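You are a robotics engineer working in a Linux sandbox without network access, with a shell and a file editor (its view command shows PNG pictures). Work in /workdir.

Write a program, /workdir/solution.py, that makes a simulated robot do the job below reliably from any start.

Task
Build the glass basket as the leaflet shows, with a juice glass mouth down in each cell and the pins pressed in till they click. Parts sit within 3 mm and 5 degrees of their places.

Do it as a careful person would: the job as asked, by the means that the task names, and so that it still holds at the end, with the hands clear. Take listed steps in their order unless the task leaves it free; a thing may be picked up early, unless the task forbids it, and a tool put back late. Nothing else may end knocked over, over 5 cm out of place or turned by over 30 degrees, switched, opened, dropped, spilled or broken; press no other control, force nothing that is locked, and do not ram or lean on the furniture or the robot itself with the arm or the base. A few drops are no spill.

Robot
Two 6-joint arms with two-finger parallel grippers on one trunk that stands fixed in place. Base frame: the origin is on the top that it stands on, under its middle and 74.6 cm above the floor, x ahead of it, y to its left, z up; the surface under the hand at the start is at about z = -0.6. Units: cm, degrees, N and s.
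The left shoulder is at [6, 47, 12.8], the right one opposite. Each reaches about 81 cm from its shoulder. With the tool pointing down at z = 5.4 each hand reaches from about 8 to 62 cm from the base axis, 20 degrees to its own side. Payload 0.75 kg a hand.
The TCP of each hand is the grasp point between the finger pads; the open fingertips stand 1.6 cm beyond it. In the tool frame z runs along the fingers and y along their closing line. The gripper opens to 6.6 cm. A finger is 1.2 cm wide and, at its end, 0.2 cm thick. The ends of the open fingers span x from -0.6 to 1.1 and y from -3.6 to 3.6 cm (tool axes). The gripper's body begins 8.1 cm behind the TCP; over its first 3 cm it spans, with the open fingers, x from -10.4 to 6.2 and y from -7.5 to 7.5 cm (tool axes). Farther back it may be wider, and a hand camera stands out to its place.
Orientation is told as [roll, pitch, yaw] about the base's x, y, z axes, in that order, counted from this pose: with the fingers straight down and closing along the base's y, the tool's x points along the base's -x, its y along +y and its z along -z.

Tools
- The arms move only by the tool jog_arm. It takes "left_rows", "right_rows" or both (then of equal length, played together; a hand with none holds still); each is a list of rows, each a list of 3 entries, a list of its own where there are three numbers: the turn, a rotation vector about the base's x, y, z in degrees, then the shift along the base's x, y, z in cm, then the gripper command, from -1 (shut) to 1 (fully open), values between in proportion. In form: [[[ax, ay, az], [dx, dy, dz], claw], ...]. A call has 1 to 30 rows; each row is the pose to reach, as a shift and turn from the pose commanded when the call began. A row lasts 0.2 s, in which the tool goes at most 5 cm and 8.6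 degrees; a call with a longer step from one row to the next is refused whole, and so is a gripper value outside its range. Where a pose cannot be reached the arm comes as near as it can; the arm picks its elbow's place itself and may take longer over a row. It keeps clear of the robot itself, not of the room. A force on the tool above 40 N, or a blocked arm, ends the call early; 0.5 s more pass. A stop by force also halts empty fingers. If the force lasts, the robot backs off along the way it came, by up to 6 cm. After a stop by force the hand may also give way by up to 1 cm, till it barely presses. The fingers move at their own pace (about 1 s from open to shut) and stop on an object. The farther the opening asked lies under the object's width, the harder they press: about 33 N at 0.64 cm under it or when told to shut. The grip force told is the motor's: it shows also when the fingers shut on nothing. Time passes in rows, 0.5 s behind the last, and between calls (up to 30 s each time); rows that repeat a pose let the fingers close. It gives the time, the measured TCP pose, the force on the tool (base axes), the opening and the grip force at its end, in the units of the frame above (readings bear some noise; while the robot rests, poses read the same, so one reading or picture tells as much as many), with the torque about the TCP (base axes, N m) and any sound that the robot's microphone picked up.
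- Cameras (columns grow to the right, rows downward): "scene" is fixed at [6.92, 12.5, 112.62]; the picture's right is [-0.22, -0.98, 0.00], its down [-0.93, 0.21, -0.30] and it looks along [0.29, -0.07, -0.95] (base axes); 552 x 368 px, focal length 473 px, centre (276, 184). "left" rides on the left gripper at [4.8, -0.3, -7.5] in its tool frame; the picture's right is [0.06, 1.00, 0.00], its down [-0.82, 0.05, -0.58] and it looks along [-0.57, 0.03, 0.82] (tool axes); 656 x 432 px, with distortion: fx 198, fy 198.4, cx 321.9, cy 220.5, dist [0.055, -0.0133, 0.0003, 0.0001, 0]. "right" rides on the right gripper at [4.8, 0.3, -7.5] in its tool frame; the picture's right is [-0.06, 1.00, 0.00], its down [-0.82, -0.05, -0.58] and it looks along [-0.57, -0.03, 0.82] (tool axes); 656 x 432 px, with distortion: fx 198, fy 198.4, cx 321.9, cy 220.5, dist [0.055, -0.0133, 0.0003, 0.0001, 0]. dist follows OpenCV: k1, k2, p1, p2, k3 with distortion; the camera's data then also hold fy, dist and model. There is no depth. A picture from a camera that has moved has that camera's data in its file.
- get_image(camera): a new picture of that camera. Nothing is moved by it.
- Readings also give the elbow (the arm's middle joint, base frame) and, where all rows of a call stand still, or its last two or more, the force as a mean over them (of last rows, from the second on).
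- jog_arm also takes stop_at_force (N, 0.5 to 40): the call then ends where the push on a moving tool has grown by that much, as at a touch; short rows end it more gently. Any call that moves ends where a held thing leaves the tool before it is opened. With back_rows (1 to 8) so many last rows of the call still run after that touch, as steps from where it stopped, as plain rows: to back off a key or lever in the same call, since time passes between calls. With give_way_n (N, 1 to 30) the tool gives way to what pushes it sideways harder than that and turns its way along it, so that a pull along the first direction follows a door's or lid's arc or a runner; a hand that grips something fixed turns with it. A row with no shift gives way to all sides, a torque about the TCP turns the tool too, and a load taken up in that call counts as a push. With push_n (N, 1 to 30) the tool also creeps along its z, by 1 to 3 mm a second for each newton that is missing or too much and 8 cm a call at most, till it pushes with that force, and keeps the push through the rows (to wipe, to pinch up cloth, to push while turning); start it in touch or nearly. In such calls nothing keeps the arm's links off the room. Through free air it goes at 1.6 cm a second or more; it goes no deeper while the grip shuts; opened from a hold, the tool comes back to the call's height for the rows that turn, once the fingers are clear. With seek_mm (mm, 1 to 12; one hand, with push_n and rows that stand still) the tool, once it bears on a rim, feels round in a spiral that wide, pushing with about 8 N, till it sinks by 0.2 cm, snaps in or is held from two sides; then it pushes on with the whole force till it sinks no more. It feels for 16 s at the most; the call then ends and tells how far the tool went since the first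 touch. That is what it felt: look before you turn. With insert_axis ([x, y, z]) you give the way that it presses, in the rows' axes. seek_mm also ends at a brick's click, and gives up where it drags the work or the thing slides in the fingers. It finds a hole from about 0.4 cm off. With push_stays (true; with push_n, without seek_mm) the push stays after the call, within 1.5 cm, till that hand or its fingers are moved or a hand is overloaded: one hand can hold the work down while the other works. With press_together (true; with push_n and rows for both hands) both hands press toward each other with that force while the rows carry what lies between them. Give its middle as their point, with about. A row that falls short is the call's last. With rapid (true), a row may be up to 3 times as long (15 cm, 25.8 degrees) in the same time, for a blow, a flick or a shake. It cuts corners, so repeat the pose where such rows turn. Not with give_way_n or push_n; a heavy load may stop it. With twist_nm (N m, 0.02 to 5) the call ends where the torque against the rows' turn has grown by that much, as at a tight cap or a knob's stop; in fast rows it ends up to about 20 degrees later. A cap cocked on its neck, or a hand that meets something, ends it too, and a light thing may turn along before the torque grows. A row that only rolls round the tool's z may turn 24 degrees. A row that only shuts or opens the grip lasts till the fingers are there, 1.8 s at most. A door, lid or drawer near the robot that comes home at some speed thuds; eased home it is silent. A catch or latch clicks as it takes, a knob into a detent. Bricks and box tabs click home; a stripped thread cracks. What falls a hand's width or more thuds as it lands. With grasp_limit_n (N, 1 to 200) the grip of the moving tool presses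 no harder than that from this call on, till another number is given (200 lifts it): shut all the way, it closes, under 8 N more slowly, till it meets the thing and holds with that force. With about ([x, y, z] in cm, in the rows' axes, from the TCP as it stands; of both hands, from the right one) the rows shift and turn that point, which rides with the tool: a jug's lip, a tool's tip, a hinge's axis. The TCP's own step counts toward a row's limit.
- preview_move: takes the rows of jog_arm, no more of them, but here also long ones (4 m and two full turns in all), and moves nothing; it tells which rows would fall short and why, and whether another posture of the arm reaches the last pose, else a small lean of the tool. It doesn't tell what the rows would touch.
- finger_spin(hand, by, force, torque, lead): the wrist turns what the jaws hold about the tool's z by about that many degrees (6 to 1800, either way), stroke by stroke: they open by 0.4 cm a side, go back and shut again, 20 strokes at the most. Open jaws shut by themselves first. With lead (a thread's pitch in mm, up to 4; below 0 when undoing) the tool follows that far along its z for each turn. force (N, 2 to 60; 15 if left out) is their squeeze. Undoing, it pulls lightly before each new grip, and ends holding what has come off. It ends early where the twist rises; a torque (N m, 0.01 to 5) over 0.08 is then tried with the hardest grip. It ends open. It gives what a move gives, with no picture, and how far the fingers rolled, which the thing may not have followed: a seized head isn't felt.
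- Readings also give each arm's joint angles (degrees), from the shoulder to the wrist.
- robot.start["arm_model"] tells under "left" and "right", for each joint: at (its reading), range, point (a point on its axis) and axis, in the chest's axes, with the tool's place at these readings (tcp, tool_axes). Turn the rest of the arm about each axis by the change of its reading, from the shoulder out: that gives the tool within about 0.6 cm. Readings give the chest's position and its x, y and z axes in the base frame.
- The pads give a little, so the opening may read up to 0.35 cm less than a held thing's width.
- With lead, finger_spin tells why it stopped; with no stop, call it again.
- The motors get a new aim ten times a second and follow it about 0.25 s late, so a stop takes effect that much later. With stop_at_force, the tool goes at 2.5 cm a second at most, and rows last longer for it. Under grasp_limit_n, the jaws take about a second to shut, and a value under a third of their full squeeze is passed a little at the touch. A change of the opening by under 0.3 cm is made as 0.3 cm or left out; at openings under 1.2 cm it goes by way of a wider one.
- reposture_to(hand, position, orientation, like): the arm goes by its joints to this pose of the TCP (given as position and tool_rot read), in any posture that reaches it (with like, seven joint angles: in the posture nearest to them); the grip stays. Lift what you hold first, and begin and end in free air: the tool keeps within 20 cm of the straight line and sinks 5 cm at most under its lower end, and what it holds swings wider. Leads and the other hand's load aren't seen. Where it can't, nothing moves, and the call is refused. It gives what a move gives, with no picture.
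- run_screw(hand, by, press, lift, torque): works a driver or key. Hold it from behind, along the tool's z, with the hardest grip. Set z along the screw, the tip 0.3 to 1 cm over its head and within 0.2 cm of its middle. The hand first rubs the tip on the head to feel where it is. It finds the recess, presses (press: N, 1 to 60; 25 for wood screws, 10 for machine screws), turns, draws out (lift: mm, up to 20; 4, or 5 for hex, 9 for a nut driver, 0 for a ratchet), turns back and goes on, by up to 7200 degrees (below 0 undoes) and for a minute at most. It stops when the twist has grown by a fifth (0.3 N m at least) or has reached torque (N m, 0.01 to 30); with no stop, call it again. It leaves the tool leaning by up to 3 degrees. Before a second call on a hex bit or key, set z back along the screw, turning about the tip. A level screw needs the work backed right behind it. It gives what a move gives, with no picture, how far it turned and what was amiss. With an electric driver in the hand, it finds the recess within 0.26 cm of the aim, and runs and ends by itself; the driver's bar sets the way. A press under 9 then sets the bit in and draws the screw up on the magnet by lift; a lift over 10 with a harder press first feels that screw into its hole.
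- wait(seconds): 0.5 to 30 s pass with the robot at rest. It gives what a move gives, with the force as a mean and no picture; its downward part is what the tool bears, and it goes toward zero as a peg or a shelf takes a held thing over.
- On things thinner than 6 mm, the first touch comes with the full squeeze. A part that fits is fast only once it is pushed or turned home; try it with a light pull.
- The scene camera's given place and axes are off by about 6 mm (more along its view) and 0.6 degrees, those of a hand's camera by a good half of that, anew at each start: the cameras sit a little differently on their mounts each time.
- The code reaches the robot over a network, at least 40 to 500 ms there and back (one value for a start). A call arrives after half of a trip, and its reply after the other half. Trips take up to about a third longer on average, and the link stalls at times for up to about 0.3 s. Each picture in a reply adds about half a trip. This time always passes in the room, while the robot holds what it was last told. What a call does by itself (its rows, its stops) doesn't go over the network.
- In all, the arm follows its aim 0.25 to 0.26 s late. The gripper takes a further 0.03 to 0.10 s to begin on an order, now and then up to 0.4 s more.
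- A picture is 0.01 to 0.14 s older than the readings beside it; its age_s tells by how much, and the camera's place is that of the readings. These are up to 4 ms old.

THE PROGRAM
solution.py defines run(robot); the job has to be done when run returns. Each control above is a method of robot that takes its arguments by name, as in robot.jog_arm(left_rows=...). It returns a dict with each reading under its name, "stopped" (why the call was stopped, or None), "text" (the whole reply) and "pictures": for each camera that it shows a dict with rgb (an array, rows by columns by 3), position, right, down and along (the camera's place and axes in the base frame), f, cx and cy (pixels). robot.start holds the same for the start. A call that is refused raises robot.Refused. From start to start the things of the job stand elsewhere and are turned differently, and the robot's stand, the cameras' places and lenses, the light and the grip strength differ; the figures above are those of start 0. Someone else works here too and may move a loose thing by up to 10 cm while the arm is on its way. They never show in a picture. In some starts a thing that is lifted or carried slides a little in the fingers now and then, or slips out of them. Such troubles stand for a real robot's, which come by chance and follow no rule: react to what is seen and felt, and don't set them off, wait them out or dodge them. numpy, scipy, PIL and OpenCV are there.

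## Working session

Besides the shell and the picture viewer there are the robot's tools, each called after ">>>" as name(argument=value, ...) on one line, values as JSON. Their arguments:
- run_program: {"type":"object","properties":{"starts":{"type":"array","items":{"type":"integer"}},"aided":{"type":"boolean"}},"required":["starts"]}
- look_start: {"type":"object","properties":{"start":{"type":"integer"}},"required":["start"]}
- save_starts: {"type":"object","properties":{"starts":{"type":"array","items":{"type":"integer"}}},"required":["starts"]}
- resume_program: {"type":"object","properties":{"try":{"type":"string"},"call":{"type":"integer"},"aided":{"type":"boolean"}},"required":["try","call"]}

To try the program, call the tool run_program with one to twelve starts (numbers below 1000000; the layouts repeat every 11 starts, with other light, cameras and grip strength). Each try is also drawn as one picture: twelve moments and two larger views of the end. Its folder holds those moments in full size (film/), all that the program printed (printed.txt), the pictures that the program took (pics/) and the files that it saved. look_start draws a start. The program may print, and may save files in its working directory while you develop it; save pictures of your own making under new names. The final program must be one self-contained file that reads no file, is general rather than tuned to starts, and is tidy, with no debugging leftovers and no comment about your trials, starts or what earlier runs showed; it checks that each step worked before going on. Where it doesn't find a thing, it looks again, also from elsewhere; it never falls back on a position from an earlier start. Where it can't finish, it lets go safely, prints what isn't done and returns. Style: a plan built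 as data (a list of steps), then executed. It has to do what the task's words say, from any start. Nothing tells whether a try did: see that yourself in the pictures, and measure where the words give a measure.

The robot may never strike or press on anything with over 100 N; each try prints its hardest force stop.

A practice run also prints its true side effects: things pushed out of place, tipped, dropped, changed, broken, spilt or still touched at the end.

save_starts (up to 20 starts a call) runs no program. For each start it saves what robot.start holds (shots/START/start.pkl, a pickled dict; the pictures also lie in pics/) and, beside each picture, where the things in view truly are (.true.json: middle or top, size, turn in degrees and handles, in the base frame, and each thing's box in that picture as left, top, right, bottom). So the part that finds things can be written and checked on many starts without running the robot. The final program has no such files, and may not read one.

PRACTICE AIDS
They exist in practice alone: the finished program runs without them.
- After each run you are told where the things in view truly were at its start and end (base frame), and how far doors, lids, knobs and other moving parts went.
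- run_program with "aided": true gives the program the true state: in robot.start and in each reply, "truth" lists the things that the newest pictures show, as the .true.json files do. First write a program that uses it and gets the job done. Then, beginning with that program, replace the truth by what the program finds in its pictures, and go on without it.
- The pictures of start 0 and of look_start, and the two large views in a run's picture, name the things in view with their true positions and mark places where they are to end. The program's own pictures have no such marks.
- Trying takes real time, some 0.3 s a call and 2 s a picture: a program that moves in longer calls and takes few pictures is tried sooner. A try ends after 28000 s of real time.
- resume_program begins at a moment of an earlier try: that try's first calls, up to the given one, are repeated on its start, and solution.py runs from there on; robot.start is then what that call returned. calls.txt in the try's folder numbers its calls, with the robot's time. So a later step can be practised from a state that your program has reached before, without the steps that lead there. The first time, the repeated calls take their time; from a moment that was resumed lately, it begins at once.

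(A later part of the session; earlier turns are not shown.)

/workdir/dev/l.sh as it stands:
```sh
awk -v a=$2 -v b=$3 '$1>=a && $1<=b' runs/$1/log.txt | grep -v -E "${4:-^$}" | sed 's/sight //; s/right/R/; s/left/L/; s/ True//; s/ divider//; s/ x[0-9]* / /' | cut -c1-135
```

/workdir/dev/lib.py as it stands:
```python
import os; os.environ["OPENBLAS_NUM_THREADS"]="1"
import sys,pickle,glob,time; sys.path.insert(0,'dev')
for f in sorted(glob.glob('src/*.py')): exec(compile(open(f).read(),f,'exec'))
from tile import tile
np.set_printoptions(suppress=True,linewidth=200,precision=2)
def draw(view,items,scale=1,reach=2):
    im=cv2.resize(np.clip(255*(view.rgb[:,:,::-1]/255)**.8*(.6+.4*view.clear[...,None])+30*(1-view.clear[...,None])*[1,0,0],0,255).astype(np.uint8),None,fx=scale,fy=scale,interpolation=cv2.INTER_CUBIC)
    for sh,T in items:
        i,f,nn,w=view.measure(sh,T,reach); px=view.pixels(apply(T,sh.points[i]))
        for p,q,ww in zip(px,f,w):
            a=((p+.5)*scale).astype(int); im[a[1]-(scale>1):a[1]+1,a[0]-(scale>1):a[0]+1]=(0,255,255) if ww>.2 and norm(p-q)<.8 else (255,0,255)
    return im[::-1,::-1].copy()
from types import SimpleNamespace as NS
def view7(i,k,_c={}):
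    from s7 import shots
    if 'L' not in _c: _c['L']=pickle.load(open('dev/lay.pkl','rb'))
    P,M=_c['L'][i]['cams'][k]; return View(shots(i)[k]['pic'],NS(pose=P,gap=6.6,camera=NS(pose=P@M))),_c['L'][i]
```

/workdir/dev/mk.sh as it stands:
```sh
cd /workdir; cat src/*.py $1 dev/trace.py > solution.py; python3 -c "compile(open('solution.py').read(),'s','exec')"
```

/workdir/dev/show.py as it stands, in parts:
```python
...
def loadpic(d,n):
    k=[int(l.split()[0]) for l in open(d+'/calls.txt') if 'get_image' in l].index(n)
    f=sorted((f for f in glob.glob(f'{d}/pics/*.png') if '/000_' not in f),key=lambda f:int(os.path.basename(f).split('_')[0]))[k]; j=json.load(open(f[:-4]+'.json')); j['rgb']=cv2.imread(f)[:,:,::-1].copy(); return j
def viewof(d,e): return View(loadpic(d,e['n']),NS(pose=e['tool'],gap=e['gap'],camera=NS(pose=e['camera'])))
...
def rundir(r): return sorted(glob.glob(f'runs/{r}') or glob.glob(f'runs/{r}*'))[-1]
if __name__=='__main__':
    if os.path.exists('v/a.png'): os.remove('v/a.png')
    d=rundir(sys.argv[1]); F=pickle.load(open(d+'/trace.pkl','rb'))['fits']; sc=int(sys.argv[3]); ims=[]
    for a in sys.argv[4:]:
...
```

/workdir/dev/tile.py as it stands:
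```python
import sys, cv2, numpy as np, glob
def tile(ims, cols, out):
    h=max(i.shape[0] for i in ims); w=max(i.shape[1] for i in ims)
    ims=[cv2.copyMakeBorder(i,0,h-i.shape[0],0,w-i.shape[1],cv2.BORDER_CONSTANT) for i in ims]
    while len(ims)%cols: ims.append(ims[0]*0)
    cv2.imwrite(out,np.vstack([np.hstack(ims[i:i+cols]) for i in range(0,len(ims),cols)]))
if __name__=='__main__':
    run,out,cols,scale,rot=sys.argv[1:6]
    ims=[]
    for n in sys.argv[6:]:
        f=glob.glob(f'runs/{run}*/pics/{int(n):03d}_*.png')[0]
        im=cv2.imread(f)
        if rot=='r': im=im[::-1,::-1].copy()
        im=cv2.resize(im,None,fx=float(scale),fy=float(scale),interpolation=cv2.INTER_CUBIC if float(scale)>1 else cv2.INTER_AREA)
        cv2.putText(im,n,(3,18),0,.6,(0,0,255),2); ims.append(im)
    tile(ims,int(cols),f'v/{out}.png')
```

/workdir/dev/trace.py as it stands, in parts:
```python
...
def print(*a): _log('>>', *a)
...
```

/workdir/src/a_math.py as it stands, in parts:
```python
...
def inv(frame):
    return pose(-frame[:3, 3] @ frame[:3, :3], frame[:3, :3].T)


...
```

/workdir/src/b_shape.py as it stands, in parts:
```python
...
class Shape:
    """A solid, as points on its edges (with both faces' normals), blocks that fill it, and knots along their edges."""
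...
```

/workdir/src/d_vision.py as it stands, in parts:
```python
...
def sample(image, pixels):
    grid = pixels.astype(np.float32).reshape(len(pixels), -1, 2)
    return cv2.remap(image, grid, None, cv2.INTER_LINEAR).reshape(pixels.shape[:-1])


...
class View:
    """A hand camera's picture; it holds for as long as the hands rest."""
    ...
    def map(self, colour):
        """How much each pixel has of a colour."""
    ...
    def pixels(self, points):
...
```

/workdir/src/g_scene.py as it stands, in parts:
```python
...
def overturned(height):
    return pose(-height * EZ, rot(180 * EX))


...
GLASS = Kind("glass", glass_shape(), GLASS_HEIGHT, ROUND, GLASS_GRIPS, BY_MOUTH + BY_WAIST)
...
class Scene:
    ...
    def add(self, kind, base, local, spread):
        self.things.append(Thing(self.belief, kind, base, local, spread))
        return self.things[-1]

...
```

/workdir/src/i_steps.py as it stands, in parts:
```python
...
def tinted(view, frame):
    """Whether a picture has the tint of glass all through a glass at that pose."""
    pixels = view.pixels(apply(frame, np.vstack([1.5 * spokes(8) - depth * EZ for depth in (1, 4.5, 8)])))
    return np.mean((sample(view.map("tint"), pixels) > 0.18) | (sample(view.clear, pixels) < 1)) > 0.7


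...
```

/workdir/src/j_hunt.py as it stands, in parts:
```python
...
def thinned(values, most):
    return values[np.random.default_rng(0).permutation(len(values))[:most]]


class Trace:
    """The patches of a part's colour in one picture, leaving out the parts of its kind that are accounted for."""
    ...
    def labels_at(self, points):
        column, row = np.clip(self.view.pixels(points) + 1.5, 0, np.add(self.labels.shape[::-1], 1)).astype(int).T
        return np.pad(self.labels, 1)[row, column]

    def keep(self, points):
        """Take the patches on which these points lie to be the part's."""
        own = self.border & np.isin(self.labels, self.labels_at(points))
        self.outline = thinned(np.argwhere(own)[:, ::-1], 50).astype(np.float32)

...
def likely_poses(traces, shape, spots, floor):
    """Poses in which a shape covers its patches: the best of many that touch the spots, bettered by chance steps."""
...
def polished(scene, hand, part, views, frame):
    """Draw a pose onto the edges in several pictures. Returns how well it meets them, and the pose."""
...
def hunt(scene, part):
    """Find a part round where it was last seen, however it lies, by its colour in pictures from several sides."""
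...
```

```bash
cd /workdir && grep -l "traces" dev/*.py; cat > dev/h1.py <<'E'
from lib import *
import json
def loadpic(d,n):
    k=[int(l.split()[0]) for l in open(d+'/calls.txt') if 'get_image' in l].index(n)
    f=[f for f in sorted(glob.glob(d+'/pics/*.png')) if '/000_' not in f][k]; j=json.load(open(f[:-3]+'json')); j['rgb']=cv2.imread(f)[:,:,::-1]; return j
def replay(run,first,kind):
    d='runs/'+run; TR=pickle.load(open(d+'/trace.pkl','rb'))['traces'][first:first+4]
    part=NS(kind=kind,pose=TR[0]['home']); others=[NS(kind=kind,pose=p) for k,p in TR[0]['all'] if k==kind.name]
    def model(hand,thing,frame):
        s=Shape(); s.blocks=TR[-1]['blocks']; return Shape().add(kind.shape).add(s,inv(frame),edges=False)
    sc=NS(all=lambda k:others,model=model); traces=[]
    for t in TR:
        h=NS(pose=t['tool'],gap=t['gap'],camera=NS(pose=t['camera'])); v=View(loadpic(d,t['n']),h); h.look=lambda v=v:v; traces.append(Trace(sc,h,part))
    floor=TR[0]['floor']; middle=np.r_[TR[0]['lost'][:2],floor+3]
    spots = np.mgrid[-22:22:0.4, -22:22:0.4, -2.8:13:0.4].reshape(3, -1).T + middle
    spots = spots[sum(trace.labels_at(spots) > 0 for trace in traces) > 1]
    for trace in traces:
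        spots = thinned(spots, 30000); spots = spots[sample(trace.away, trace.view.pixels(spots)) < 3]
    print(len(spots),spots.mean(0),spots.std(0))
    for t in traces: t.keep(spots)
    res=[]
    for f in likely_poses(traces,kind.shape,spots,floor):
        for flip in (np.eye(4),overturned(kind.height)):
            m,g=polished(sc,None,part,[t.view for t in traces],f@flip); res.append((m,g)); print(round(m,2),(f@flip)[:3,3],(f@flip)[:3,2],'->',g[:3,3],g[:3,2])
    g=max(res,key=lambda e:e[0])[1]; ims=[]
    for t in traces:
        im=draw(t.view,[(kind.shape,g)]); im[t.border[::-1,::-1]]=(0,0,255); ims.append(im[100:,150:530])
    cv2.imwrite('v/a.png',np.hstack(ims))
if __name__=='__main__': replay(sys.argv[1],int(sys.argv[2]),GLASS)
E
sed -n 4,9p dev/show.py; python3 dev/h1.py 024_start2 4;  python3 dev/h1.py 024_start2 0
```

```text
dev/trace.py
KINDS={k.name:k for k in list(globals().values()) if isinstance(k,Kind)}
def loadpic(d,n):
    k=[int(l.split()[0]) for l in open(d+'/calls.txt') if 'get_image' in l].index(n)
    f=sorted((f for f in glob.glob(f'{d}/pics/*.png') if '/000_' not in f),key=lambda f:int(os.path.basename(f).split('_')[0]))[k]; j=json.load(open(f[:-4]+'.json')); j['rgb']=cv2.imread(f)[:,:,::-1].copy(); return j
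def viewof(d,e): return View(loadpic(d,e['n']),NS(pose=e['tool'],gap=e['gap'],camera=NS(pose=e['camera'])))
def modelof(e):
12093 [ 21.76 -29.56   5.72] [1.86 4.17 3.74]
0.25 [ 21.08 -26.45   6.61] [0.07 0.97 0.23] -> [ 20.73 -26.63   6.66] [-0.01  0.99  0.17]
0.23 [ 20.46 -35.19   4.53] [-0.07 -0.97 -0.23] -> [ 20.27 -34.91   3.98] [-0.1  -0.94 -0.34]
0.27 [ 21.32 -26.41   6.53] [0.1  0.99 0.12] -> [ 20.71 -26.62   6.64] [-0.02  0.99  0.14]
0.23 [ 20.42 -35.3    5.42] [-0.1  -0.99 -0.12] -> [ 20.67 -35.54   5.88] [-0.06 -0.99 -0.1 ]
0.25 [ 21.13 -26.42   6.05] [0.08 1.   0.03] -> [ 20.65 -26.97   6.69] [0.03 1.   0.01]
0.22 [ 20.43 -35.39   5.79] [-0.08 -1.   -0.03] -> [ 20.89 -35.63   6.35] [-0.03 -1.   -0.01]
0.25 [ 21.22 -26.35   5.64] [ 0.1   0.98 -0.18] -> [ 20.75 -26.29   5.62] [-0.02  0.97 -0.26]
0.29 [ 20.37 -35.17   7.24] [-0.1  -0.98  0.18] -> [ 21.   -35.2    8.01] [-0.04 -0.96  0.27]
0.29 [ 21.31 -26.13   7.07] [0.08 0.97 0.24] -> [ 20.82 -26.23   6.78] [-0.    0.95  0.32]
0.23 [ 20.59 -34.84   4.9 ] [-0.08 -0.97 -0.24] -> [ 20.91 -34.95   5.23] [-0.04 -0.96 -0.29]
0.28 [ 21.21 -26.07   6.76] [0.07 0.97 0.22] -> [ 20.82 -26.24   6.78] [-0.    0.95  0.32]
0.25 [ 20.58 -34.82   4.77] [-0.07 -0.97 -0.22] -> [ 20.95 -35.34   5.92] [-0.01 -0.98 -0.2 ]
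11105 [ 21.99 -29.46   4.9 ] [2.1  4.25 3.39]
0.2 [ 22.86 -25.07   7.29] [0.39 0.89 0.25] -> [ 22.71 -24.94   7.43] [0.37 0.89 0.26]
0.18 [ 19.34 -33.05   5.05] [-0.39 -0.89 -0.25] -> [ 19.15 -32.5    5.19] [-0.36 -0.86 -0.37]
0.18 [ 22.67 -25.13   6.55] [0.35 0.93 0.11] -> [ 22.57 -24.89   7.24] [0.31 0.92 0.22]
0.18 [ 19.47 -33.48   5.57] [-0.35 -0.93 -0.11] -> [ 19.03 -33.06   5.41] [-0.41 -0.9  -0.12]
0.19 [ 22.72 -24.81   6.31] [0.38 0.92 0.11] -> [ 23.01 -24.49   6.55] [0.39 0.91 0.14]
0.2 [ 19.34 -33.09   5.33] [-0.38 -0.92 -0.11] -> [ 19.08 -32.86   6.59] [-0.38 -0.92 -0.08]
0.25 [ 22.3  -25.73   7.08] [0.39 0.89 0.25] -> [ 22.26 -26.23   7.35] [0.38 0.88 0.29]
0.2 [ 18.82 -33.73   4.85] [-0.39 -0.89 -0.25] -> [ 18.53 -33.89   4.37] [-0.37 -0.86 -0.34]
0.18 [ 22.25 -25.42   7.44] [0.33 0.92 0.21] -> [ 22.39 -25.51   7.37] [0.35 0.91 0.23]
0.17 [ 19.31 -33.71   5.51] [-0.33 -0.92 -0.21] -> [ 19.41 -33.45   5.29] [-0.25 -0.93 -0.28]
0.17 [ 22.24 -25.43   7.4 ] [0.33 0.92 0.21] -> [ 22.4  -25.54   7.39] [0.35 0.91 0.24]
0.15 [ 19.3  -33.72   5.49] [-0.33 -0.92 -0.21] -> [ 19.4  -33.24   5.24] [-0.27 -0.9  -0.33]
```

View /workdir/v/a.png

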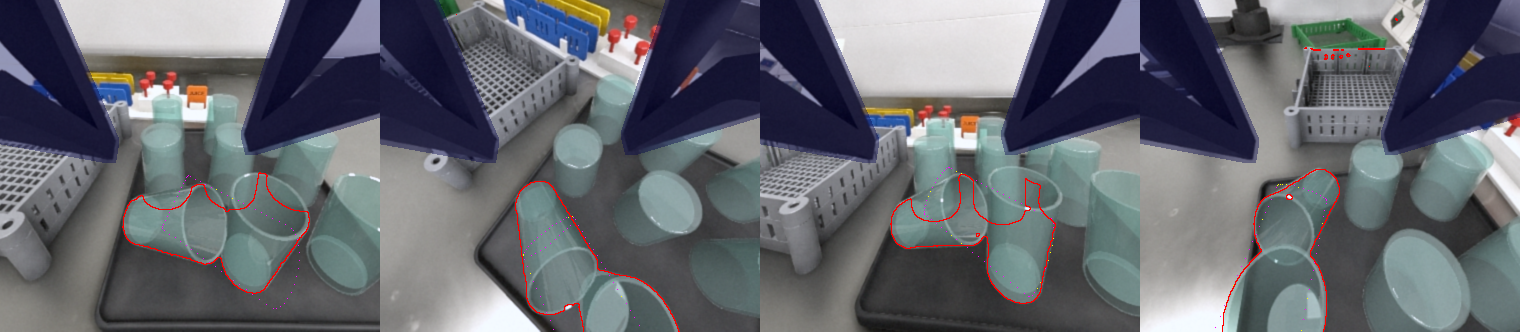

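```bash
cd /workdir && grep -E " spot " runs/024_start2/log.txt | cut -c1-220 | head; python3 - <<'E'
import pickle
T=pickle.load(open('/workdir/runs/024_start2/trace.pkl','rb')); print([p[:3,3].round(1).tolist() for k,p in T['traces'][0]['all'] if k=='glass'])
E
for r in runs/02[04]_*/; do echo $r $(grep -c " spot " $r/log.txt); done
```

```text
18 spot pic18 u[ 21.1 -24.5] d[ 29.5 -33.1] d[ 29.4 -41.6] u[ 20.9 -41.4] d[ 38.2 -24.7] d[ 38.1 -33.2] d[ 29.6 -24.6] d[ 37.9 -41.8] u[ 14.3 -38.2]
[[29.5, -33.1, 9.2], [29.4, -41.6, 9.1], [20.9, -41.4, 0.3], [38.2, -24.7, 8.9], [38.1, -33.2, 8.9], [29.6, -24.6, 9.1], [37.9, -41.8, 9.0], [14.3, -38.2, 0.0]]
runs/020_start125/ 5
runs/020_start23/ 2
runs/020_start24/ 1
runs/020_start25/ 1
runs/020_start26/ 5
runs/020_start28/ 2
runs/020_start29/ 1
runs/020_start32/ 1
runs/024_start1/ 2
runs/024_start2/ 1
runs/024_start5/ 1
runs/024_start7/ 2
```

```bash
cd /workdir && sh dev/l.sh 024_start2 15 21 xxx | cut -c1-120; cat dev/g8.py | head -40; python3 dev/show.py 024_start2 1 2 r18
```

```text
15 travel R [42.2 -16.4 21.7] off [-.06 -.02 -.36 -.38 .32 .66] q [48 4 95 -26 54 45]
16 R pic16 rack 0.82 n728 [.24 .92 .38 .37 -1.22 .39] at [50.9 -3.57 -.64]
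16 >> DONE find the parts
17 travel R [23.5 -29.8 29.3] off [.03 -.09 .27 -.07 -.45 -.22] q [46 -21 98 -3 101 20]
18 spot pic18 u[ 21.1 -24.5] d[ 29.5 -33.1] d[ 29.4 -41.6] u[ 20.9 -41.4] d[ 38.2 -24.7] d[ 38.1 -33.2] d[ 29.6 -24.6] d
18 == choose glass 0.0 R tip [0 0 -6.6] tilt 180 skew 0 from [21.1 -24.5 .37]
19 travel R [21.4 -24.2 13.5] off [-.31 -.09 -.21 -.14 .2 -.11] q [57 -14 123 -2 70 -4]
21 slide R [23.1 -26.8 11.7] off [.05 -.07 .25 .45 -.28 -.21] F [3.1 3.9 2] gap 6.6
from g6 import *
def parts(r,g,b):
    tint = np.maximum(1.5 * (g + b) - 3 * r - 4 * np.maximum(np.abs(g - b) - 0.1, 0), -0.1) / np.sqrt(g + 0.1)
    level = float(np.median(np.append(g[(tint > 0.35) & (g > 0.43)], 0.9)))
    return tint,np.sqrt((r - 0.79 * level) ** 2 + (g - level) ** 2 + (b - level) ** 2)
C,o=pickle.load(open('dev/g7.pkl','rb'))
sets={'downfar':[c for c,r in zip(C,o) if r[8]>40 and r[9]>.2 and not r[0] and r[1]][::3],
 'downnear':[c for c,r in zip(C,o) if r[8]>40 and r[9]>.2 and not r[0] and not r[1]],
 'up':[c for c,r in zip(C,o) if r[8]>40 and r[9]>.2 and r[0]],
 'held':[c for p in ('013*','014*') for c in cases(p,lambda e:e['kind']=='glass' and held(e))][::5],
 'placed':[c for p in ('013*','014*') for c in cases(p,lambda e:e['kind']=='glass' and not held(e) and not tray(e) and norm((e['prior']-e['tool0'])[:3,3])<8 and e['prior'][2,3]<12)][::2]}
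V=[(.5,.6),(.8,.5),(1,.5),(1,.3),(1.3,.3)]
for name,S in sets.items():
    R=[]
    for d,e in S:
        v=view0(d,e); t,dist=parts(*(np.moveaxis(v.rgb,-1,0)/130)); sh=modelof(e); row=[]
        for a,b in V:
            v.maps['glass']=a*t-b*dist; row.append(v.fit(sh,e['prior'],e['doubt'],gap_to(e['pose'],e['prior']),CLOSE_REACHES).score)
        R.append(row)
    R=np.array(R); print(name,len(S),*[f'{V[k]}{np.percentile(R[:,k],[0,10,50])}' for k in range(len(V))])
```

View /workdir/v/a.png

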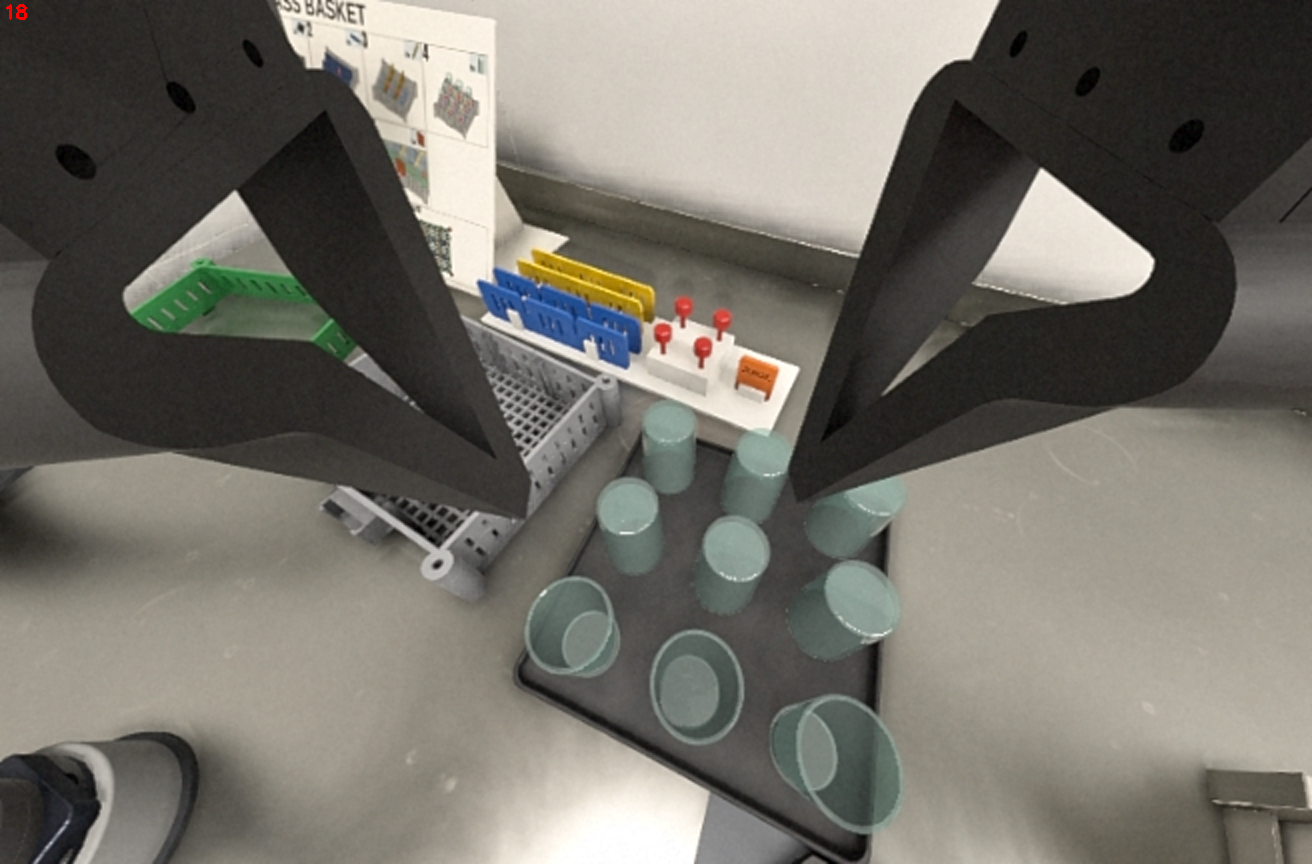

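```bash
cd /workdir && cat > dev/e1.py <<'E'
import sys; sys.path.insert(0,'dev'); from ed import *
sub('i',"""    return np.mean((sample(view.map("tint"), pixels) > 0.18) | (sample(view.clear, pixels) < 1)) > 0.7
""","""    shown = sample(view.clear, pixels) > 0.99
    return np.sum(sample(view.map("tint"), pixels)[shown] > 0.18) > 0.7 * max(shown.sum(), 10)
""")
E
python3 dev/e1.py
cp -r src bak/src_025; sh dev/mk.sh; cat src/a_math.py src/b_shape.py
```

```text
import math
from collections import Counter, namedtuple
from contextlib import suppress
from copy import copy
from functools import cache
from itertools import product

import cv2
import numpy as np
from scipy.linalg import block_diag
from scipy.spatial.transform import Rotation


# ---------------------------------------------------------------- geometry

EX, EY, EZ = np.eye(3)
FINGERS_DOWN = np.diag([-1.0, 1.0, -1.0])


def rot(vector):
    return cv2.Rodrigues(np.radians(vector))[0]


def rotvec(matrix):
    return np.degrees(Rotation.from_matrix(matrix[:3, :3]).as_rotvec())


def pose(place=(0, 0, 0), axes=np.eye(3)):
    result = np.eye(4)
    result[:3, :3], result[:3, 3] = axes[:3, :3], place
    return result


def flat(x, y, z, yaw=0.0):
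    return pose((x, y, z), rot(yaw * EZ))


def inv(frame):
    return pose(-frame[:3, 3] @ frame[:3, :3], frame[:3, :3].T)


def apply(frame, points):
    return np.asarray(points, float) @ frame[:3, :3].T + frame[:3, 3]


def norm(vectors):
    return np.linalg.norm(vectors, axis=-1)


def unit(vectors):
    vectors = np.asarray(vectors, float)
    return vectors / np.maximum(norm(vectors), 1e-9)[..., None]


def bearing(vector):
    return math.degrees(math.atan2(vector[1], vector[0]))


def wrap(angle, period=360.0):
    return (angle + period / 2) % period - period / 2


def lean(frame):
    """The angle between a frame's z and the z that it is given in."""
    return math.degrees(math.acos(np.clip(frame[2, 2], -1, 1)))


def gap_to(goal, frame):
    """The shift and the turn (six numbers) that take frame to goal."""
    return np.r_[goal[:3, 3] - frame[:3, 3], rotvec(goal[:3, :3] @ frame[:3, :3].T)]


def moved(frame, step, about=None):
    """The frame after a shift and a turn about its origin or another point."""
    about = frame[:3, 3] if about is None else about
    turn = rot(step[3:])
    return pose(about + step[:3] - turn @ about, turn) @ frame


def raised(frame, height, up=EZ):
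    return pose(height * up) @ frame


def aim(heading, tilt, roll=0.0):
    """Tool axes with the fingers tilted from straight down toward a heading."""
    return rot(heading * EZ) @ rot(-tilt * EY) @ rot(roll * EZ) @ FINGERS_DOWN


def tool_axes(roll_pitch_yaw):
    return Rotation.from_euler("xyz", roll_pitch_yaw, degrees=True).as_matrix() @ FINGERS_DOWN


def pairwise(items):
    return zip(items, items[1:])


# ---------------------------------------------------------------- shapes

CORNERS = ((1, 1), (-1, 1), (-1, -1), (1, -1))


def spokes(count):
    angles = np.arange(count) * 2 * math.pi / count
    return np.c_[np.cos(angles), np.sin(angles), np.zeros(count)]


class Shape:
    """A solid, as points on its edges (with both faces' normals), blocks that fill it, and knots along their edges."""

    def __init__(self, colour="grey"):
        self.colour = colour
        self.points, self.face_a, self.face_b, self.knots = np.zeros((4, 0, 3))
        self.kinds, self.colours = np.zeros((2, 0), "U8")
        self.blocks = np.zeros((0, 4, 4))

    def add(self, other, frame=np.eye(4), edges=True):
        """Take in another shape, or only its bulk."""
        self.blocks = np.vstack([self.blocks, other.blocks @ inv(frame)])
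        self.knots = np.vstack([self.knots, apply(frame, other.knots)])
        if edges:
            self._append(apply(frame, other.points), other.face_a @ frame[:3, :3].T,
                         other.face_b @ frame[:3, :3].T, other.kinds, other.colours)
        return self

    def _append(self, points, face_a, face_b, kinds, colours):
        self.points = np.vstack([self.points, points])
        self.face_a = np.vstack([self.face_a, face_a])
        self.face_b = np.vstack([self.face_b, face_b])
        self.kinds = np.concatenate([self.kinds, kinds])
        self.colours = np.concatenate([self.colours, colours])

    def edge(self, start, end, face_a, face_b, kind="edge", spacing=0.5):
        count = max(1, round(norm(np.subtract(end, start)) / spacing))
        share = (np.arange(count)[:, None] + 0.5) / count
        self._append(start + share * np.subtract(end, start), [unit(face_a)] * count,
                     [unit(face_b)] * count, [kind] * count, [self.colour] * count)

    def outline(self, corners, normal, kind="edge", spacing=0.5, hole=False):
        """The edges round a flat face, or round a hole in it."""
        corners = np.array(corners, float)
        following = np.roll(corners, -1, axis=0)
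        sense = np.sign(np.cross(corners, following).sum(0) @ normal) * (-1 if hole else 1)
        for start, end in zip(corners, following):
            self.edge(start, end, normal, sense * np.cross(end - start, normal), kind, spacing)

    def panel(self, middle, half_u, half_v, normal, kind="edge", spacing=0.5, hole=False):
        self.outline([middle + a * half_u + b * half_v for a, b in CORNERS], normal, kind, spacing, hole)

    def circle(self, middle, radius, normal, kind="edge", count=16, hole=False):
        for out in spokes(count):
            point = middle + radius * out
            self.edge(point, point, normal, -out if hole else out, kind)

    def mantle(self, foot, foot_radius, height, top_radius, count=24, spacing=0.5):
        """A round upright face: only its lines on the silhouette ever show."""
        slope = (foot_radius - top_radius) / height * EZ
        half = rot(180 / count * EZ)
        for out in spokes(count):
            self.edge(foot + foot_radius * out, foot + top_radius * out + height * EZ,
                      half @ out + slope, half.T @ out + slope, "mantle", spacing)

    def block(self, corner, opposite):
        """Stored as the map onto the cube from -1 to 1, a little undersize."""
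        middle, half = np.add(corner, opposite) / 2, np.abs(np.subtract(corner, opposite)) / 2 - 0.02
        self.blocks = np.vstack([self.blocks, [pose(-middle / half, np.diag(1 / half))]])
        lines = [np.roll(np.linspace((-1, a, b), (1, a, b), 2 + int(half[axis] / 0.6)), axis, 1)
                 for axis in range(3) for a, b in CORNERS]
        self.knots = np.vstack([self.knots, middle + half * np.unique(np.vstack(lines), axis=0)])
        return self

    def round_block(self, foot, radius, height):
        for half in np.array([[0.92, 0.38, 0], [0.7, 0.7, 0], [0.38, 0.92, 0]]) * radius:
            self.block(foot - half, foot + half + height * EZ)

    def box(self, corner, opposite, spacing=0.5):
        """A block with the edges of its top and its upright edges."""
        middle, half = np.add(corner, opposite) / 2, np.abs(np.subtract(corner, opposite)) / 2
        self.block(corner, opposite)
        self.panel(middle + half * EZ, half * EX, half * EY, EZ, spacing=spacing)
        for a, b in CORNERS:
            self.edge(middle + half * (a, b, -1), middle + half * (a, b, 1), a * EX, b * EY, spacing=spacing)

    def plate(self, outline, thickness, kind="edge", spacing=0.5, hole=False):
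        """Both faces of a plate that stands across x, from its (y, z) outline."""
        for side in (1, -1):
            self.outline([(side * thickness / 2, y, z) for y, z in outline], side * EX, kind, spacing, hole)
```

>>> run_program(starts=[33,34,35,36,37,38,39,40,41,42,43])

```text
start 33: the program ran to its end; ended at 1535 s after 820 calls; force stops 1, the hardest at 40 N; side effects: none; picture: runs/025_start33/film.png
truly, at the start (base frame, cm): 
truly, at the end (base frame, cm): glass basket middle [31.6, -1.0, 3.5], turned -94.0 degrees; long divider middle [35.3, -1.2, 3.4], turned -93.0 degrees; short divider middle [32.2, 2.9, 3.4], turned 176.0 degrees; long divider middle [28.6, -0.7, 3.4], turned -94.0 degrees; short divider middle [31.8, -4.8, 3.4], turned 176.0 degrees; juice glass middle [32.2, 6.9, 5.2], turned -90.0 degrees; juice glass middle [38.9, 6.5, 5.2], turned -78.0 degrees; juice glass middle [25.8, 7.6, 5.2], turned -131.0 degrees; juice glass middle [38.5, -0.5, 5.2], turned 76.0 degrees; juice glass middle [32.4, -0.1, 5.2], turned 119.0 degrees; juice glass middle [25.7, 0.2, 5.2], turned 120.0 degrees; juice glass middle [25.1, -7.6, 5.2], turned 109.0 degrees; juice glass middle [32.0, -7.8, 5.2], turned 120.0 degrees; juice glass middle [38.4, -8.2, 5.2], turned 118.0 degrees; basket extender middle [32.0, -1.0, 8.7], turned -93.0 degrees; basket tag middle [20.2, -0.3, 4.5], turned -93.0 degrees
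built 25 / 25 troubles 3 567 stopped in row 4 (left hand): the force on the tool passed its limit at 40 N (the read

start 34: the program ran to its end; ended at 1531 s after 913 calls; force stops 0; side effects: none; picture: runs/025_start34/film.png
truly, at the start (base frame, cm): 
truly, at the end (base frame, cm): glass basket middle [33.8, 5.4, 3.1], turned -80.0 degrees; long divider middle [37.5, 6.1, 3.0], turned -80.0 degrees; short divider middle [33.5, 9.3, 3.0], turned 10.0 degrees; long divider middle [30.9, 4.9, 3.0], turned -80.0 degrees; short divider middle [34.8, 1.6, 3.0], turned 10.0 degrees; juice glass middle [26.4, 11.8, 4.8], turned -78.0 degrees; juice glass middle [32.9, 12.8, 4.8], turned -107.0 degrees; juice glass middle [39.6, 14.1, 4.8], turned -107.0 degrees; juice glass middle [27.8, 4.5, 4.8], turned 113.0 degrees; juice glass middle [35.6, -2.0, 4.8], turned 127.0 degrees; juice glass middle [29.0, -3.0, 4.8], turned 127.0 degrees; juice glass middle [40.9, 6.9, 4.8], turned 127.0 degrees; juice glass middle [34.2, 5.5, 4.8], turned 141.0 degrees; juice glass middle [42.3, -0.9, 4.8], turned 126.0 degrees; basket extender middle [34.2, 5.4, 8.3], turned -80.0 degrees; basket tag middle [22.5, 3.3, 4.1], turned -80.0 degrees
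built 25 / 25 troubles 2 867 the pin has not clicked home

start 35: the program ran to its end; ended at 1378 s after 794 calls; force stops 0; side effects: none; picture: runs/025_start35/film.png
truly, at the start (base frame, cm): 
truly, at the end (base frame, cm): glass basket middle [33.3, -2.2, 3.1], turned -99.0 degrees; long divider middle [37.0, -2.8, 3.0], turned -99.0 degrees; short divider middle [34.3, 1.5, 3.0], turned 171.0 degrees; long divider middle [30.3, -1.7, 3.0], turned -99.0 degrees; short divider middle [33.0, -6.0, 3.0], turned 171.0 degrees; juice glass middle [41.6, 4.0, 4.8], turned -68.0 degrees; juice glass middle [28.2, 6.1, 4.8], turned -98.0 degrees; juice glass middle [35.0, 5.2, 4.8], turned -128.0 degrees; juice glass middle [40.5, -3.5, 4.8], turned 7.0 degrees; juice glass middle [33.8, -2.2, 4.8], turned 110.0 degrees; juice glass middle [25.7, -8.8, 4.8], turned 112.0 degrees; juice glass middle [27.0, -1.3, 4.8], turned 95.0 degrees; juice glass middle [32.5, -9.9, 4.8], turned 110.0 degrees; juice glass middle [39.1, -10.9, 4.8], turned 96.0 degrees; basket extender middle [33.7, -2.3, 8.3], turned -99.0 degrees; basket tag middle [22.0, -0.5, 4.1], turned -99.0 degrees
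built 25 / 25 troubles 2 323 stopped in row 11 (right hand): the held thing left the tool; the commanded pose is no

start 36: the program ran to its end; ended at 1670 s after 950 calls; force stops 0; side effects: none; picture: runs/025_start36/film.png
truly, at the start (base frame, cm): 
truly, at the end (base frame, cm): glass basket middle [27.7, 8.2, 2.6], turned -92.0 degrees; long divider middle [31.5, 8.1, 2.5], turned -92.0 degrees; short divider middle [28.3, 12.1, 2.5], turned -2.0 degrees; long divider middle [24.8, 8.3, 2.5], turned -92.0 degrees; short divider middle [27.9, 4.4, 2.5], turned -2.0 degrees; juice glass middle [28.5, 15.6, 4.3], turned -63.0 degrees; juice glass middle [35.2, 15.4, 4.3], turned -64.0 degrees; juice glass middle [21.9, 16.0, 4.3], turned -77.0 degrees; juice glass middle [34.8, 7.9, 4.3], turned 118.0 degrees; juice glass middle [27.7, 0.5, 4.3], turned 103.0 degrees; juice glass middle [21.3, 0.7, 4.3], turned 88.0 degrees; juice glass middle [21.6, 8.5, 4.3], turned 72.0 degrees; juice glass middle [34.5, 0.2, 4.3], turned -54.0 degrees; juice glass middle [28.2, 8.3, 4.3], turned 132.0 degrees; basket extender middle [28.1, 8.2, 7.8], turned -92.0 degrees; basket tag middle [16.4, 8.6, 3.6], turned -92.0 degrees
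built 25 / 25 troubles 4 544 stopped in row 9 (right hand): the held thing left the tool; the commanded pose is now

start 37: the program ran to its end; ended at 1261 s after 758 calls; force stops 0; side effects: none; picture: runs/025_start37/film.png
truly, at the start (base frame, cm): 
truly, at the end (base frame, cm): glass basket middle [24.1, 7.0, 2.8], turned -86.0 degrees; long divider middle [27.9, 7.3, 2.7], turned -85.0 degrees; short divider middle [24.1, 10.9, 2.7], turned 4.0 degrees; long divider middle [21.2, 6.8, 2.7], turned -85.0 degrees; short divider middle [24.8, 3.2, 2.7], turned 5.0 degrees; juice glass middle [30.7, 15.2, 4.5], turned -30.0 degrees; juice glass middle [23.9, 14.6, 4.5], turned -62.0 degrees; juice glass middle [17.4, 14.2, 4.5], turned -63.0 degrees; juice glass middle [31.5, 7.6, 4.5], turned 42.0 degrees; juice glass middle [25.2, -0.3, 4.5], turned 87.0 degrees; juice glass middle [18.5, -1.1, 4.5], turned 87.0 degrees; juice glass middle [24.4, 7.3, 4.5], turned 102.0 degrees; juice glass middle [18.1, 6.5, 4.5], turned 72.0 degrees; juice glass middle [31.9, 0.0, 4.5], turned 101.0 degrees; basket extender middle [24.5, 7.0, 8.0], turned -86.0 degrees; basket tag middle [12.8, 6.2, 3.8], turned -86.0 degrees
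built 25 / 25 troubles 0

start 38: the program ran to its end; ended at 1253 s after 775 calls; force stops 0; side effects: none; picture: runs/025_start38/film.png
truly, at the start (base frame, cm): 
truly, at the end (base frame, cm): glass basket middle [29.2, -1.5, 3.2], turned -91.0 degrees; long divider middle [32.9, -1.6, 3.1], turned -91.0 degrees; short divider middle [29.7, 2.4, 3.1], turned 179.0 degrees; long divider middle [26.2, -1.4, 3.1], turned -91.0 degrees; short divider middle [29.5, -5.4, 3.1], turned -1.0 degrees; juice glass middle [36.4, 5.9, 4.9], turned -64.0 degrees; juice glass middle [29.8, 6.2, 4.9], turned -108.0 degrees; juice glass middle [23.0, 6.2, 4.9], turned -110.0 degrees; juice glass middle [23.0, -1.3, 4.9], turned 91.0 degrees; juice glass middle [36.2, -9.2, 4.9], turned 108.0 degrees; juice glass middle [22.9, -8.9, 4.9], turned 119.0 degrees; juice glass middle [29.5, -9.1, 4.9], turned 107.0 degrees; juice glass middle [29.6, -1.3, 4.9], turned 126.0 degrees; juice glass middle [36.3, -1.5, 4.9], turned 106.0 degrees; basket extender middle [29.6, -1.5, 8.4], turned 89.0 degrees; basket tag middle [17.8, -1.3, 4.2], turned -91.0 degrees
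built 25 / 25 troubles 1 727 the pin has not clicked home

start 39: the program ran to its end; ended at 1266 s after 789 calls; force stops 0; side effects: none; picture: runs/025_start39/film.png
truly, at the start (base frame, cm): 
truly, at the end (base frame, cm): glass basket middle [30.3, 2.7, 3.0], turned -84.0 degrees; long divider middle [34.0, 3.1, 2.9], turned -84.0 degrees; short divider middle [30.2, 6.6, 2.9], turned 6.0 degrees; long divider middle [27.3, 2.4, 2.9], turned -84.0 degrees; short divider middle [31.0, -1.1, 2.9], turned 6.0 degrees; juice glass middle [36.7, 11.0, 4.7], turned -69.0 degrees; juice glass middle [29.7, 10.4, 4.7], turned -99.0 degrees; juice glass middle [23.3, 9.4, 4.7], turned -106.0 degrees; juice glass middle [38.0, -4.2, 4.7], turned 98.0 degrees; juice glass middle [24.2, 2.1, 4.7], turned 121.0 degrees; juice glass middle [31.4, -4.8, 4.7], turned 128.0 degrees; juice glass middle [37.3, 3.6, 4.7], turned 83.0 degrees; juice glass middle [24.9, -5.4, 4.7], turned 113.0 degrees; juice glass middle [30.6, 2.8, 4.7], turned 141.0 degrees; basket extender middle [30.7, 2.7, 8.2], turned 96.0 degrees; basket tag middle [18.9, 1.4, 4.0], turned -84.0 degrees
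built 25 / 25 troubles 0

start 40: the program ran to its end; ended at 1390 s after 794 calls; force stops 0; side effects: none; picture: runs/025_start40/film.png
truly, at the start (base frame, cm): 
truly, at the end (base frame, cm): glass basket middle [32.3, 5.7, 3.4], turned -103.0 degrees; long divider middle [35.8, 4.9, 3.3], turned -103.0 degrees; short divider middle [33.4, 9.4, 3.3], turned -13.0 degrees; long divider middle [29.3, 6.4, 3.3], turned -103.0 degrees; short divider middle [31.7, 1.9, 3.3], turned 167.0 degrees; juice glass middle [40.9, 11.5, 5.1], turned -77.0 degrees; juice glass middle [34.4, 13.0, 5.1], turned -75.0 degrees; juice glass middle [27.9, 14.5, 5.1], turned -104.0 degrees; juice glass middle [26.0, 7.0, 5.1], turned 65.0 degrees; juice glass middle [32.7, 5.7, 5.1], turned 95.0 degrees; juice glass middle [24.5, -0.4, 5.1], turned 95.0 degrees; juice glass middle [39.1, 4.3, 5.1], turned 95.0 degrees; juice glass middle [37.6, -3.4, 5.1], turned 80.0 degrees; juice glass middle [30.9, -1.7, 5.1], turned 110.0 degrees; basket extender middle [32.6, 5.6, 8.6], turned -103.0 degrees; basket tag middle [21.1, 8.1, 4.4], turned -103.0 degrees
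built 25 / 25 troubles 0

start 41: the program ran to its end; ended at 1199 s after 782 calls; force stops 0; side effects: none; picture: runs/025_start41/film.png
truly, at the start (base frame, cm): 
truly, at the end (base frame, cm): glass basket middle [28.4, 5.3, 2.6], turned -90.0 degrees; long divider middle [32.1, 5.3, 2.5], turned -90.0 degrees; short divider middle [28.8, 9.2, 2.5], turned 0.0 degrees; long divider middle [25.4, 5.3, 2.5], turned -89.0 degrees; short divider middle [28.7, 1.5, 2.5], turned 0.0 degrees; juice glass middle [35.3, 13.0, 4.3], turned -62.0 degrees; juice glass middle [28.7, 13.0, 4.3], turned -106.0 degrees; juice glass middle [22.0, 12.9, 4.3], turned -107.0 degrees; juice glass middle [22.2, 5.4, 4.3], turned 77.0 degrees; juice glass middle [22.3, -2.5, 4.3], turned 92.0 degrees; juice glass middle [35.5, -2.2, 4.3], turned 93.0 degrees; juice glass middle [35.6, 5.3, 4.3], turned 77.0 degrees; juice glass middle [28.6, 5.3, 4.3], turned 123.0 degrees; juice glass middle [28.9, -2.2, 4.3], turned 138.0 degrees; basket extender middle [28.8, 5.3, 7.8], turned -90.0 degrees; basket tag middle [16.9, 5.1, 3.6], turned -90.0 degrees
built 25 / 25 troubles 0

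start 42: the program ran to its end; ended at 1423 s after 766 calls; force stops 0; side effects: none; picture: runs/025_start42/film.png
truly, at the start (base frame, cm): 
truly, at the end (base frame, cm): glass basket middle [33.2, 6.2, 3.0], turned -99.0 degrees; long divider middle [36.8, 5.7, 2.9], turned -99.0 degrees; short divider middle [34.1, 9.9, 2.9], turned -9.0 degrees; long divider middle [30.2, 6.7, 2.9], turned -99.0 degrees; short divider middle [33.0, 2.3, 2.9], turned 171.0 degrees; juice glass middle [41.2, 12.7, 4.7], turned -47.0 degrees; juice glass middle [34.8, 13.7, 4.7], turned -75.0 degrees; juice glass middle [28.1, 14.6, 4.7], turned -78.0 degrees; juice glass middle [40.3, 5.0, 4.7], turned 151.0 degrees; juice glass middle [32.3, -1.2, 4.7], turned 91.0 degrees; juice glass middle [25.9, -0.3, 4.7], turned 75.0 degrees; juice glass middle [33.6, 6.2, 4.7], turned 91.0 degrees; juice glass middle [39.0, -2.3, 4.7], turned 60.0 degrees; juice glass middle [27.0, 7.2, 4.7], turned 90.0 degrees; basket extender middle [33.6, 6.2, 8.2], turned -99.0 degrees; basket tag middle [21.9, 8.0, 4.0], turned -99.0 degrees
built 25 / 25 troubles 1 127 the fingers missed the short divider

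start 43: the program ran to its end; ended at 1428 s after 799 calls; force stops 0; side effects: none; picture: runs/025_start43/film.png
truly, at the start (base frame, cm): 
truly, at the end (base frame, cm): glass basket middle [33.7, 3.5, 3.2], turned -88.0 degrees; long divider middle [37.4, 3.7, 3.1], turned -88.0 degrees; short divider middle [33.9, 7.4, 3.1], turned 2.0 degrees; long divider middle [30.7, 3.4, 3.1], turned -88.0 degrees; short divider middle [34.2, -0.3, 3.1], turned -178.0 degrees; juice glass middle [40.5, 11.4, 4.9], turned -50.0 degrees; juice glass middle [33.8, 11.2, 4.9], turned -100.0 degrees; juice glass middle [27.3, 11.0, 4.9], turned -98.0 degrees; juice glass middle [27.5, 3.4, 4.9], turned 90.0 degrees; juice glass middle [27.8, -4.1, 4.9], turned 89.0 degrees; juice glass middle [34.4, -4.4, 4.9], turned 121.0 degrees; juice glass middle [41.0, 3.9, 4.9], turned 74.0 degrees; juice glass middle [34.1, 3.7, 4.9], turned 119.0 degrees; juice glass middle [41.1, -3.7, 4.9], turned 104.0 degrees; basket extender middle [34.1, 3.5, 8.4], turned 92.0 degrees; basket tag middle [22.3, 3.1, 4.2], turned -88.0 degrees
built 25 / 25 troubles 0
```

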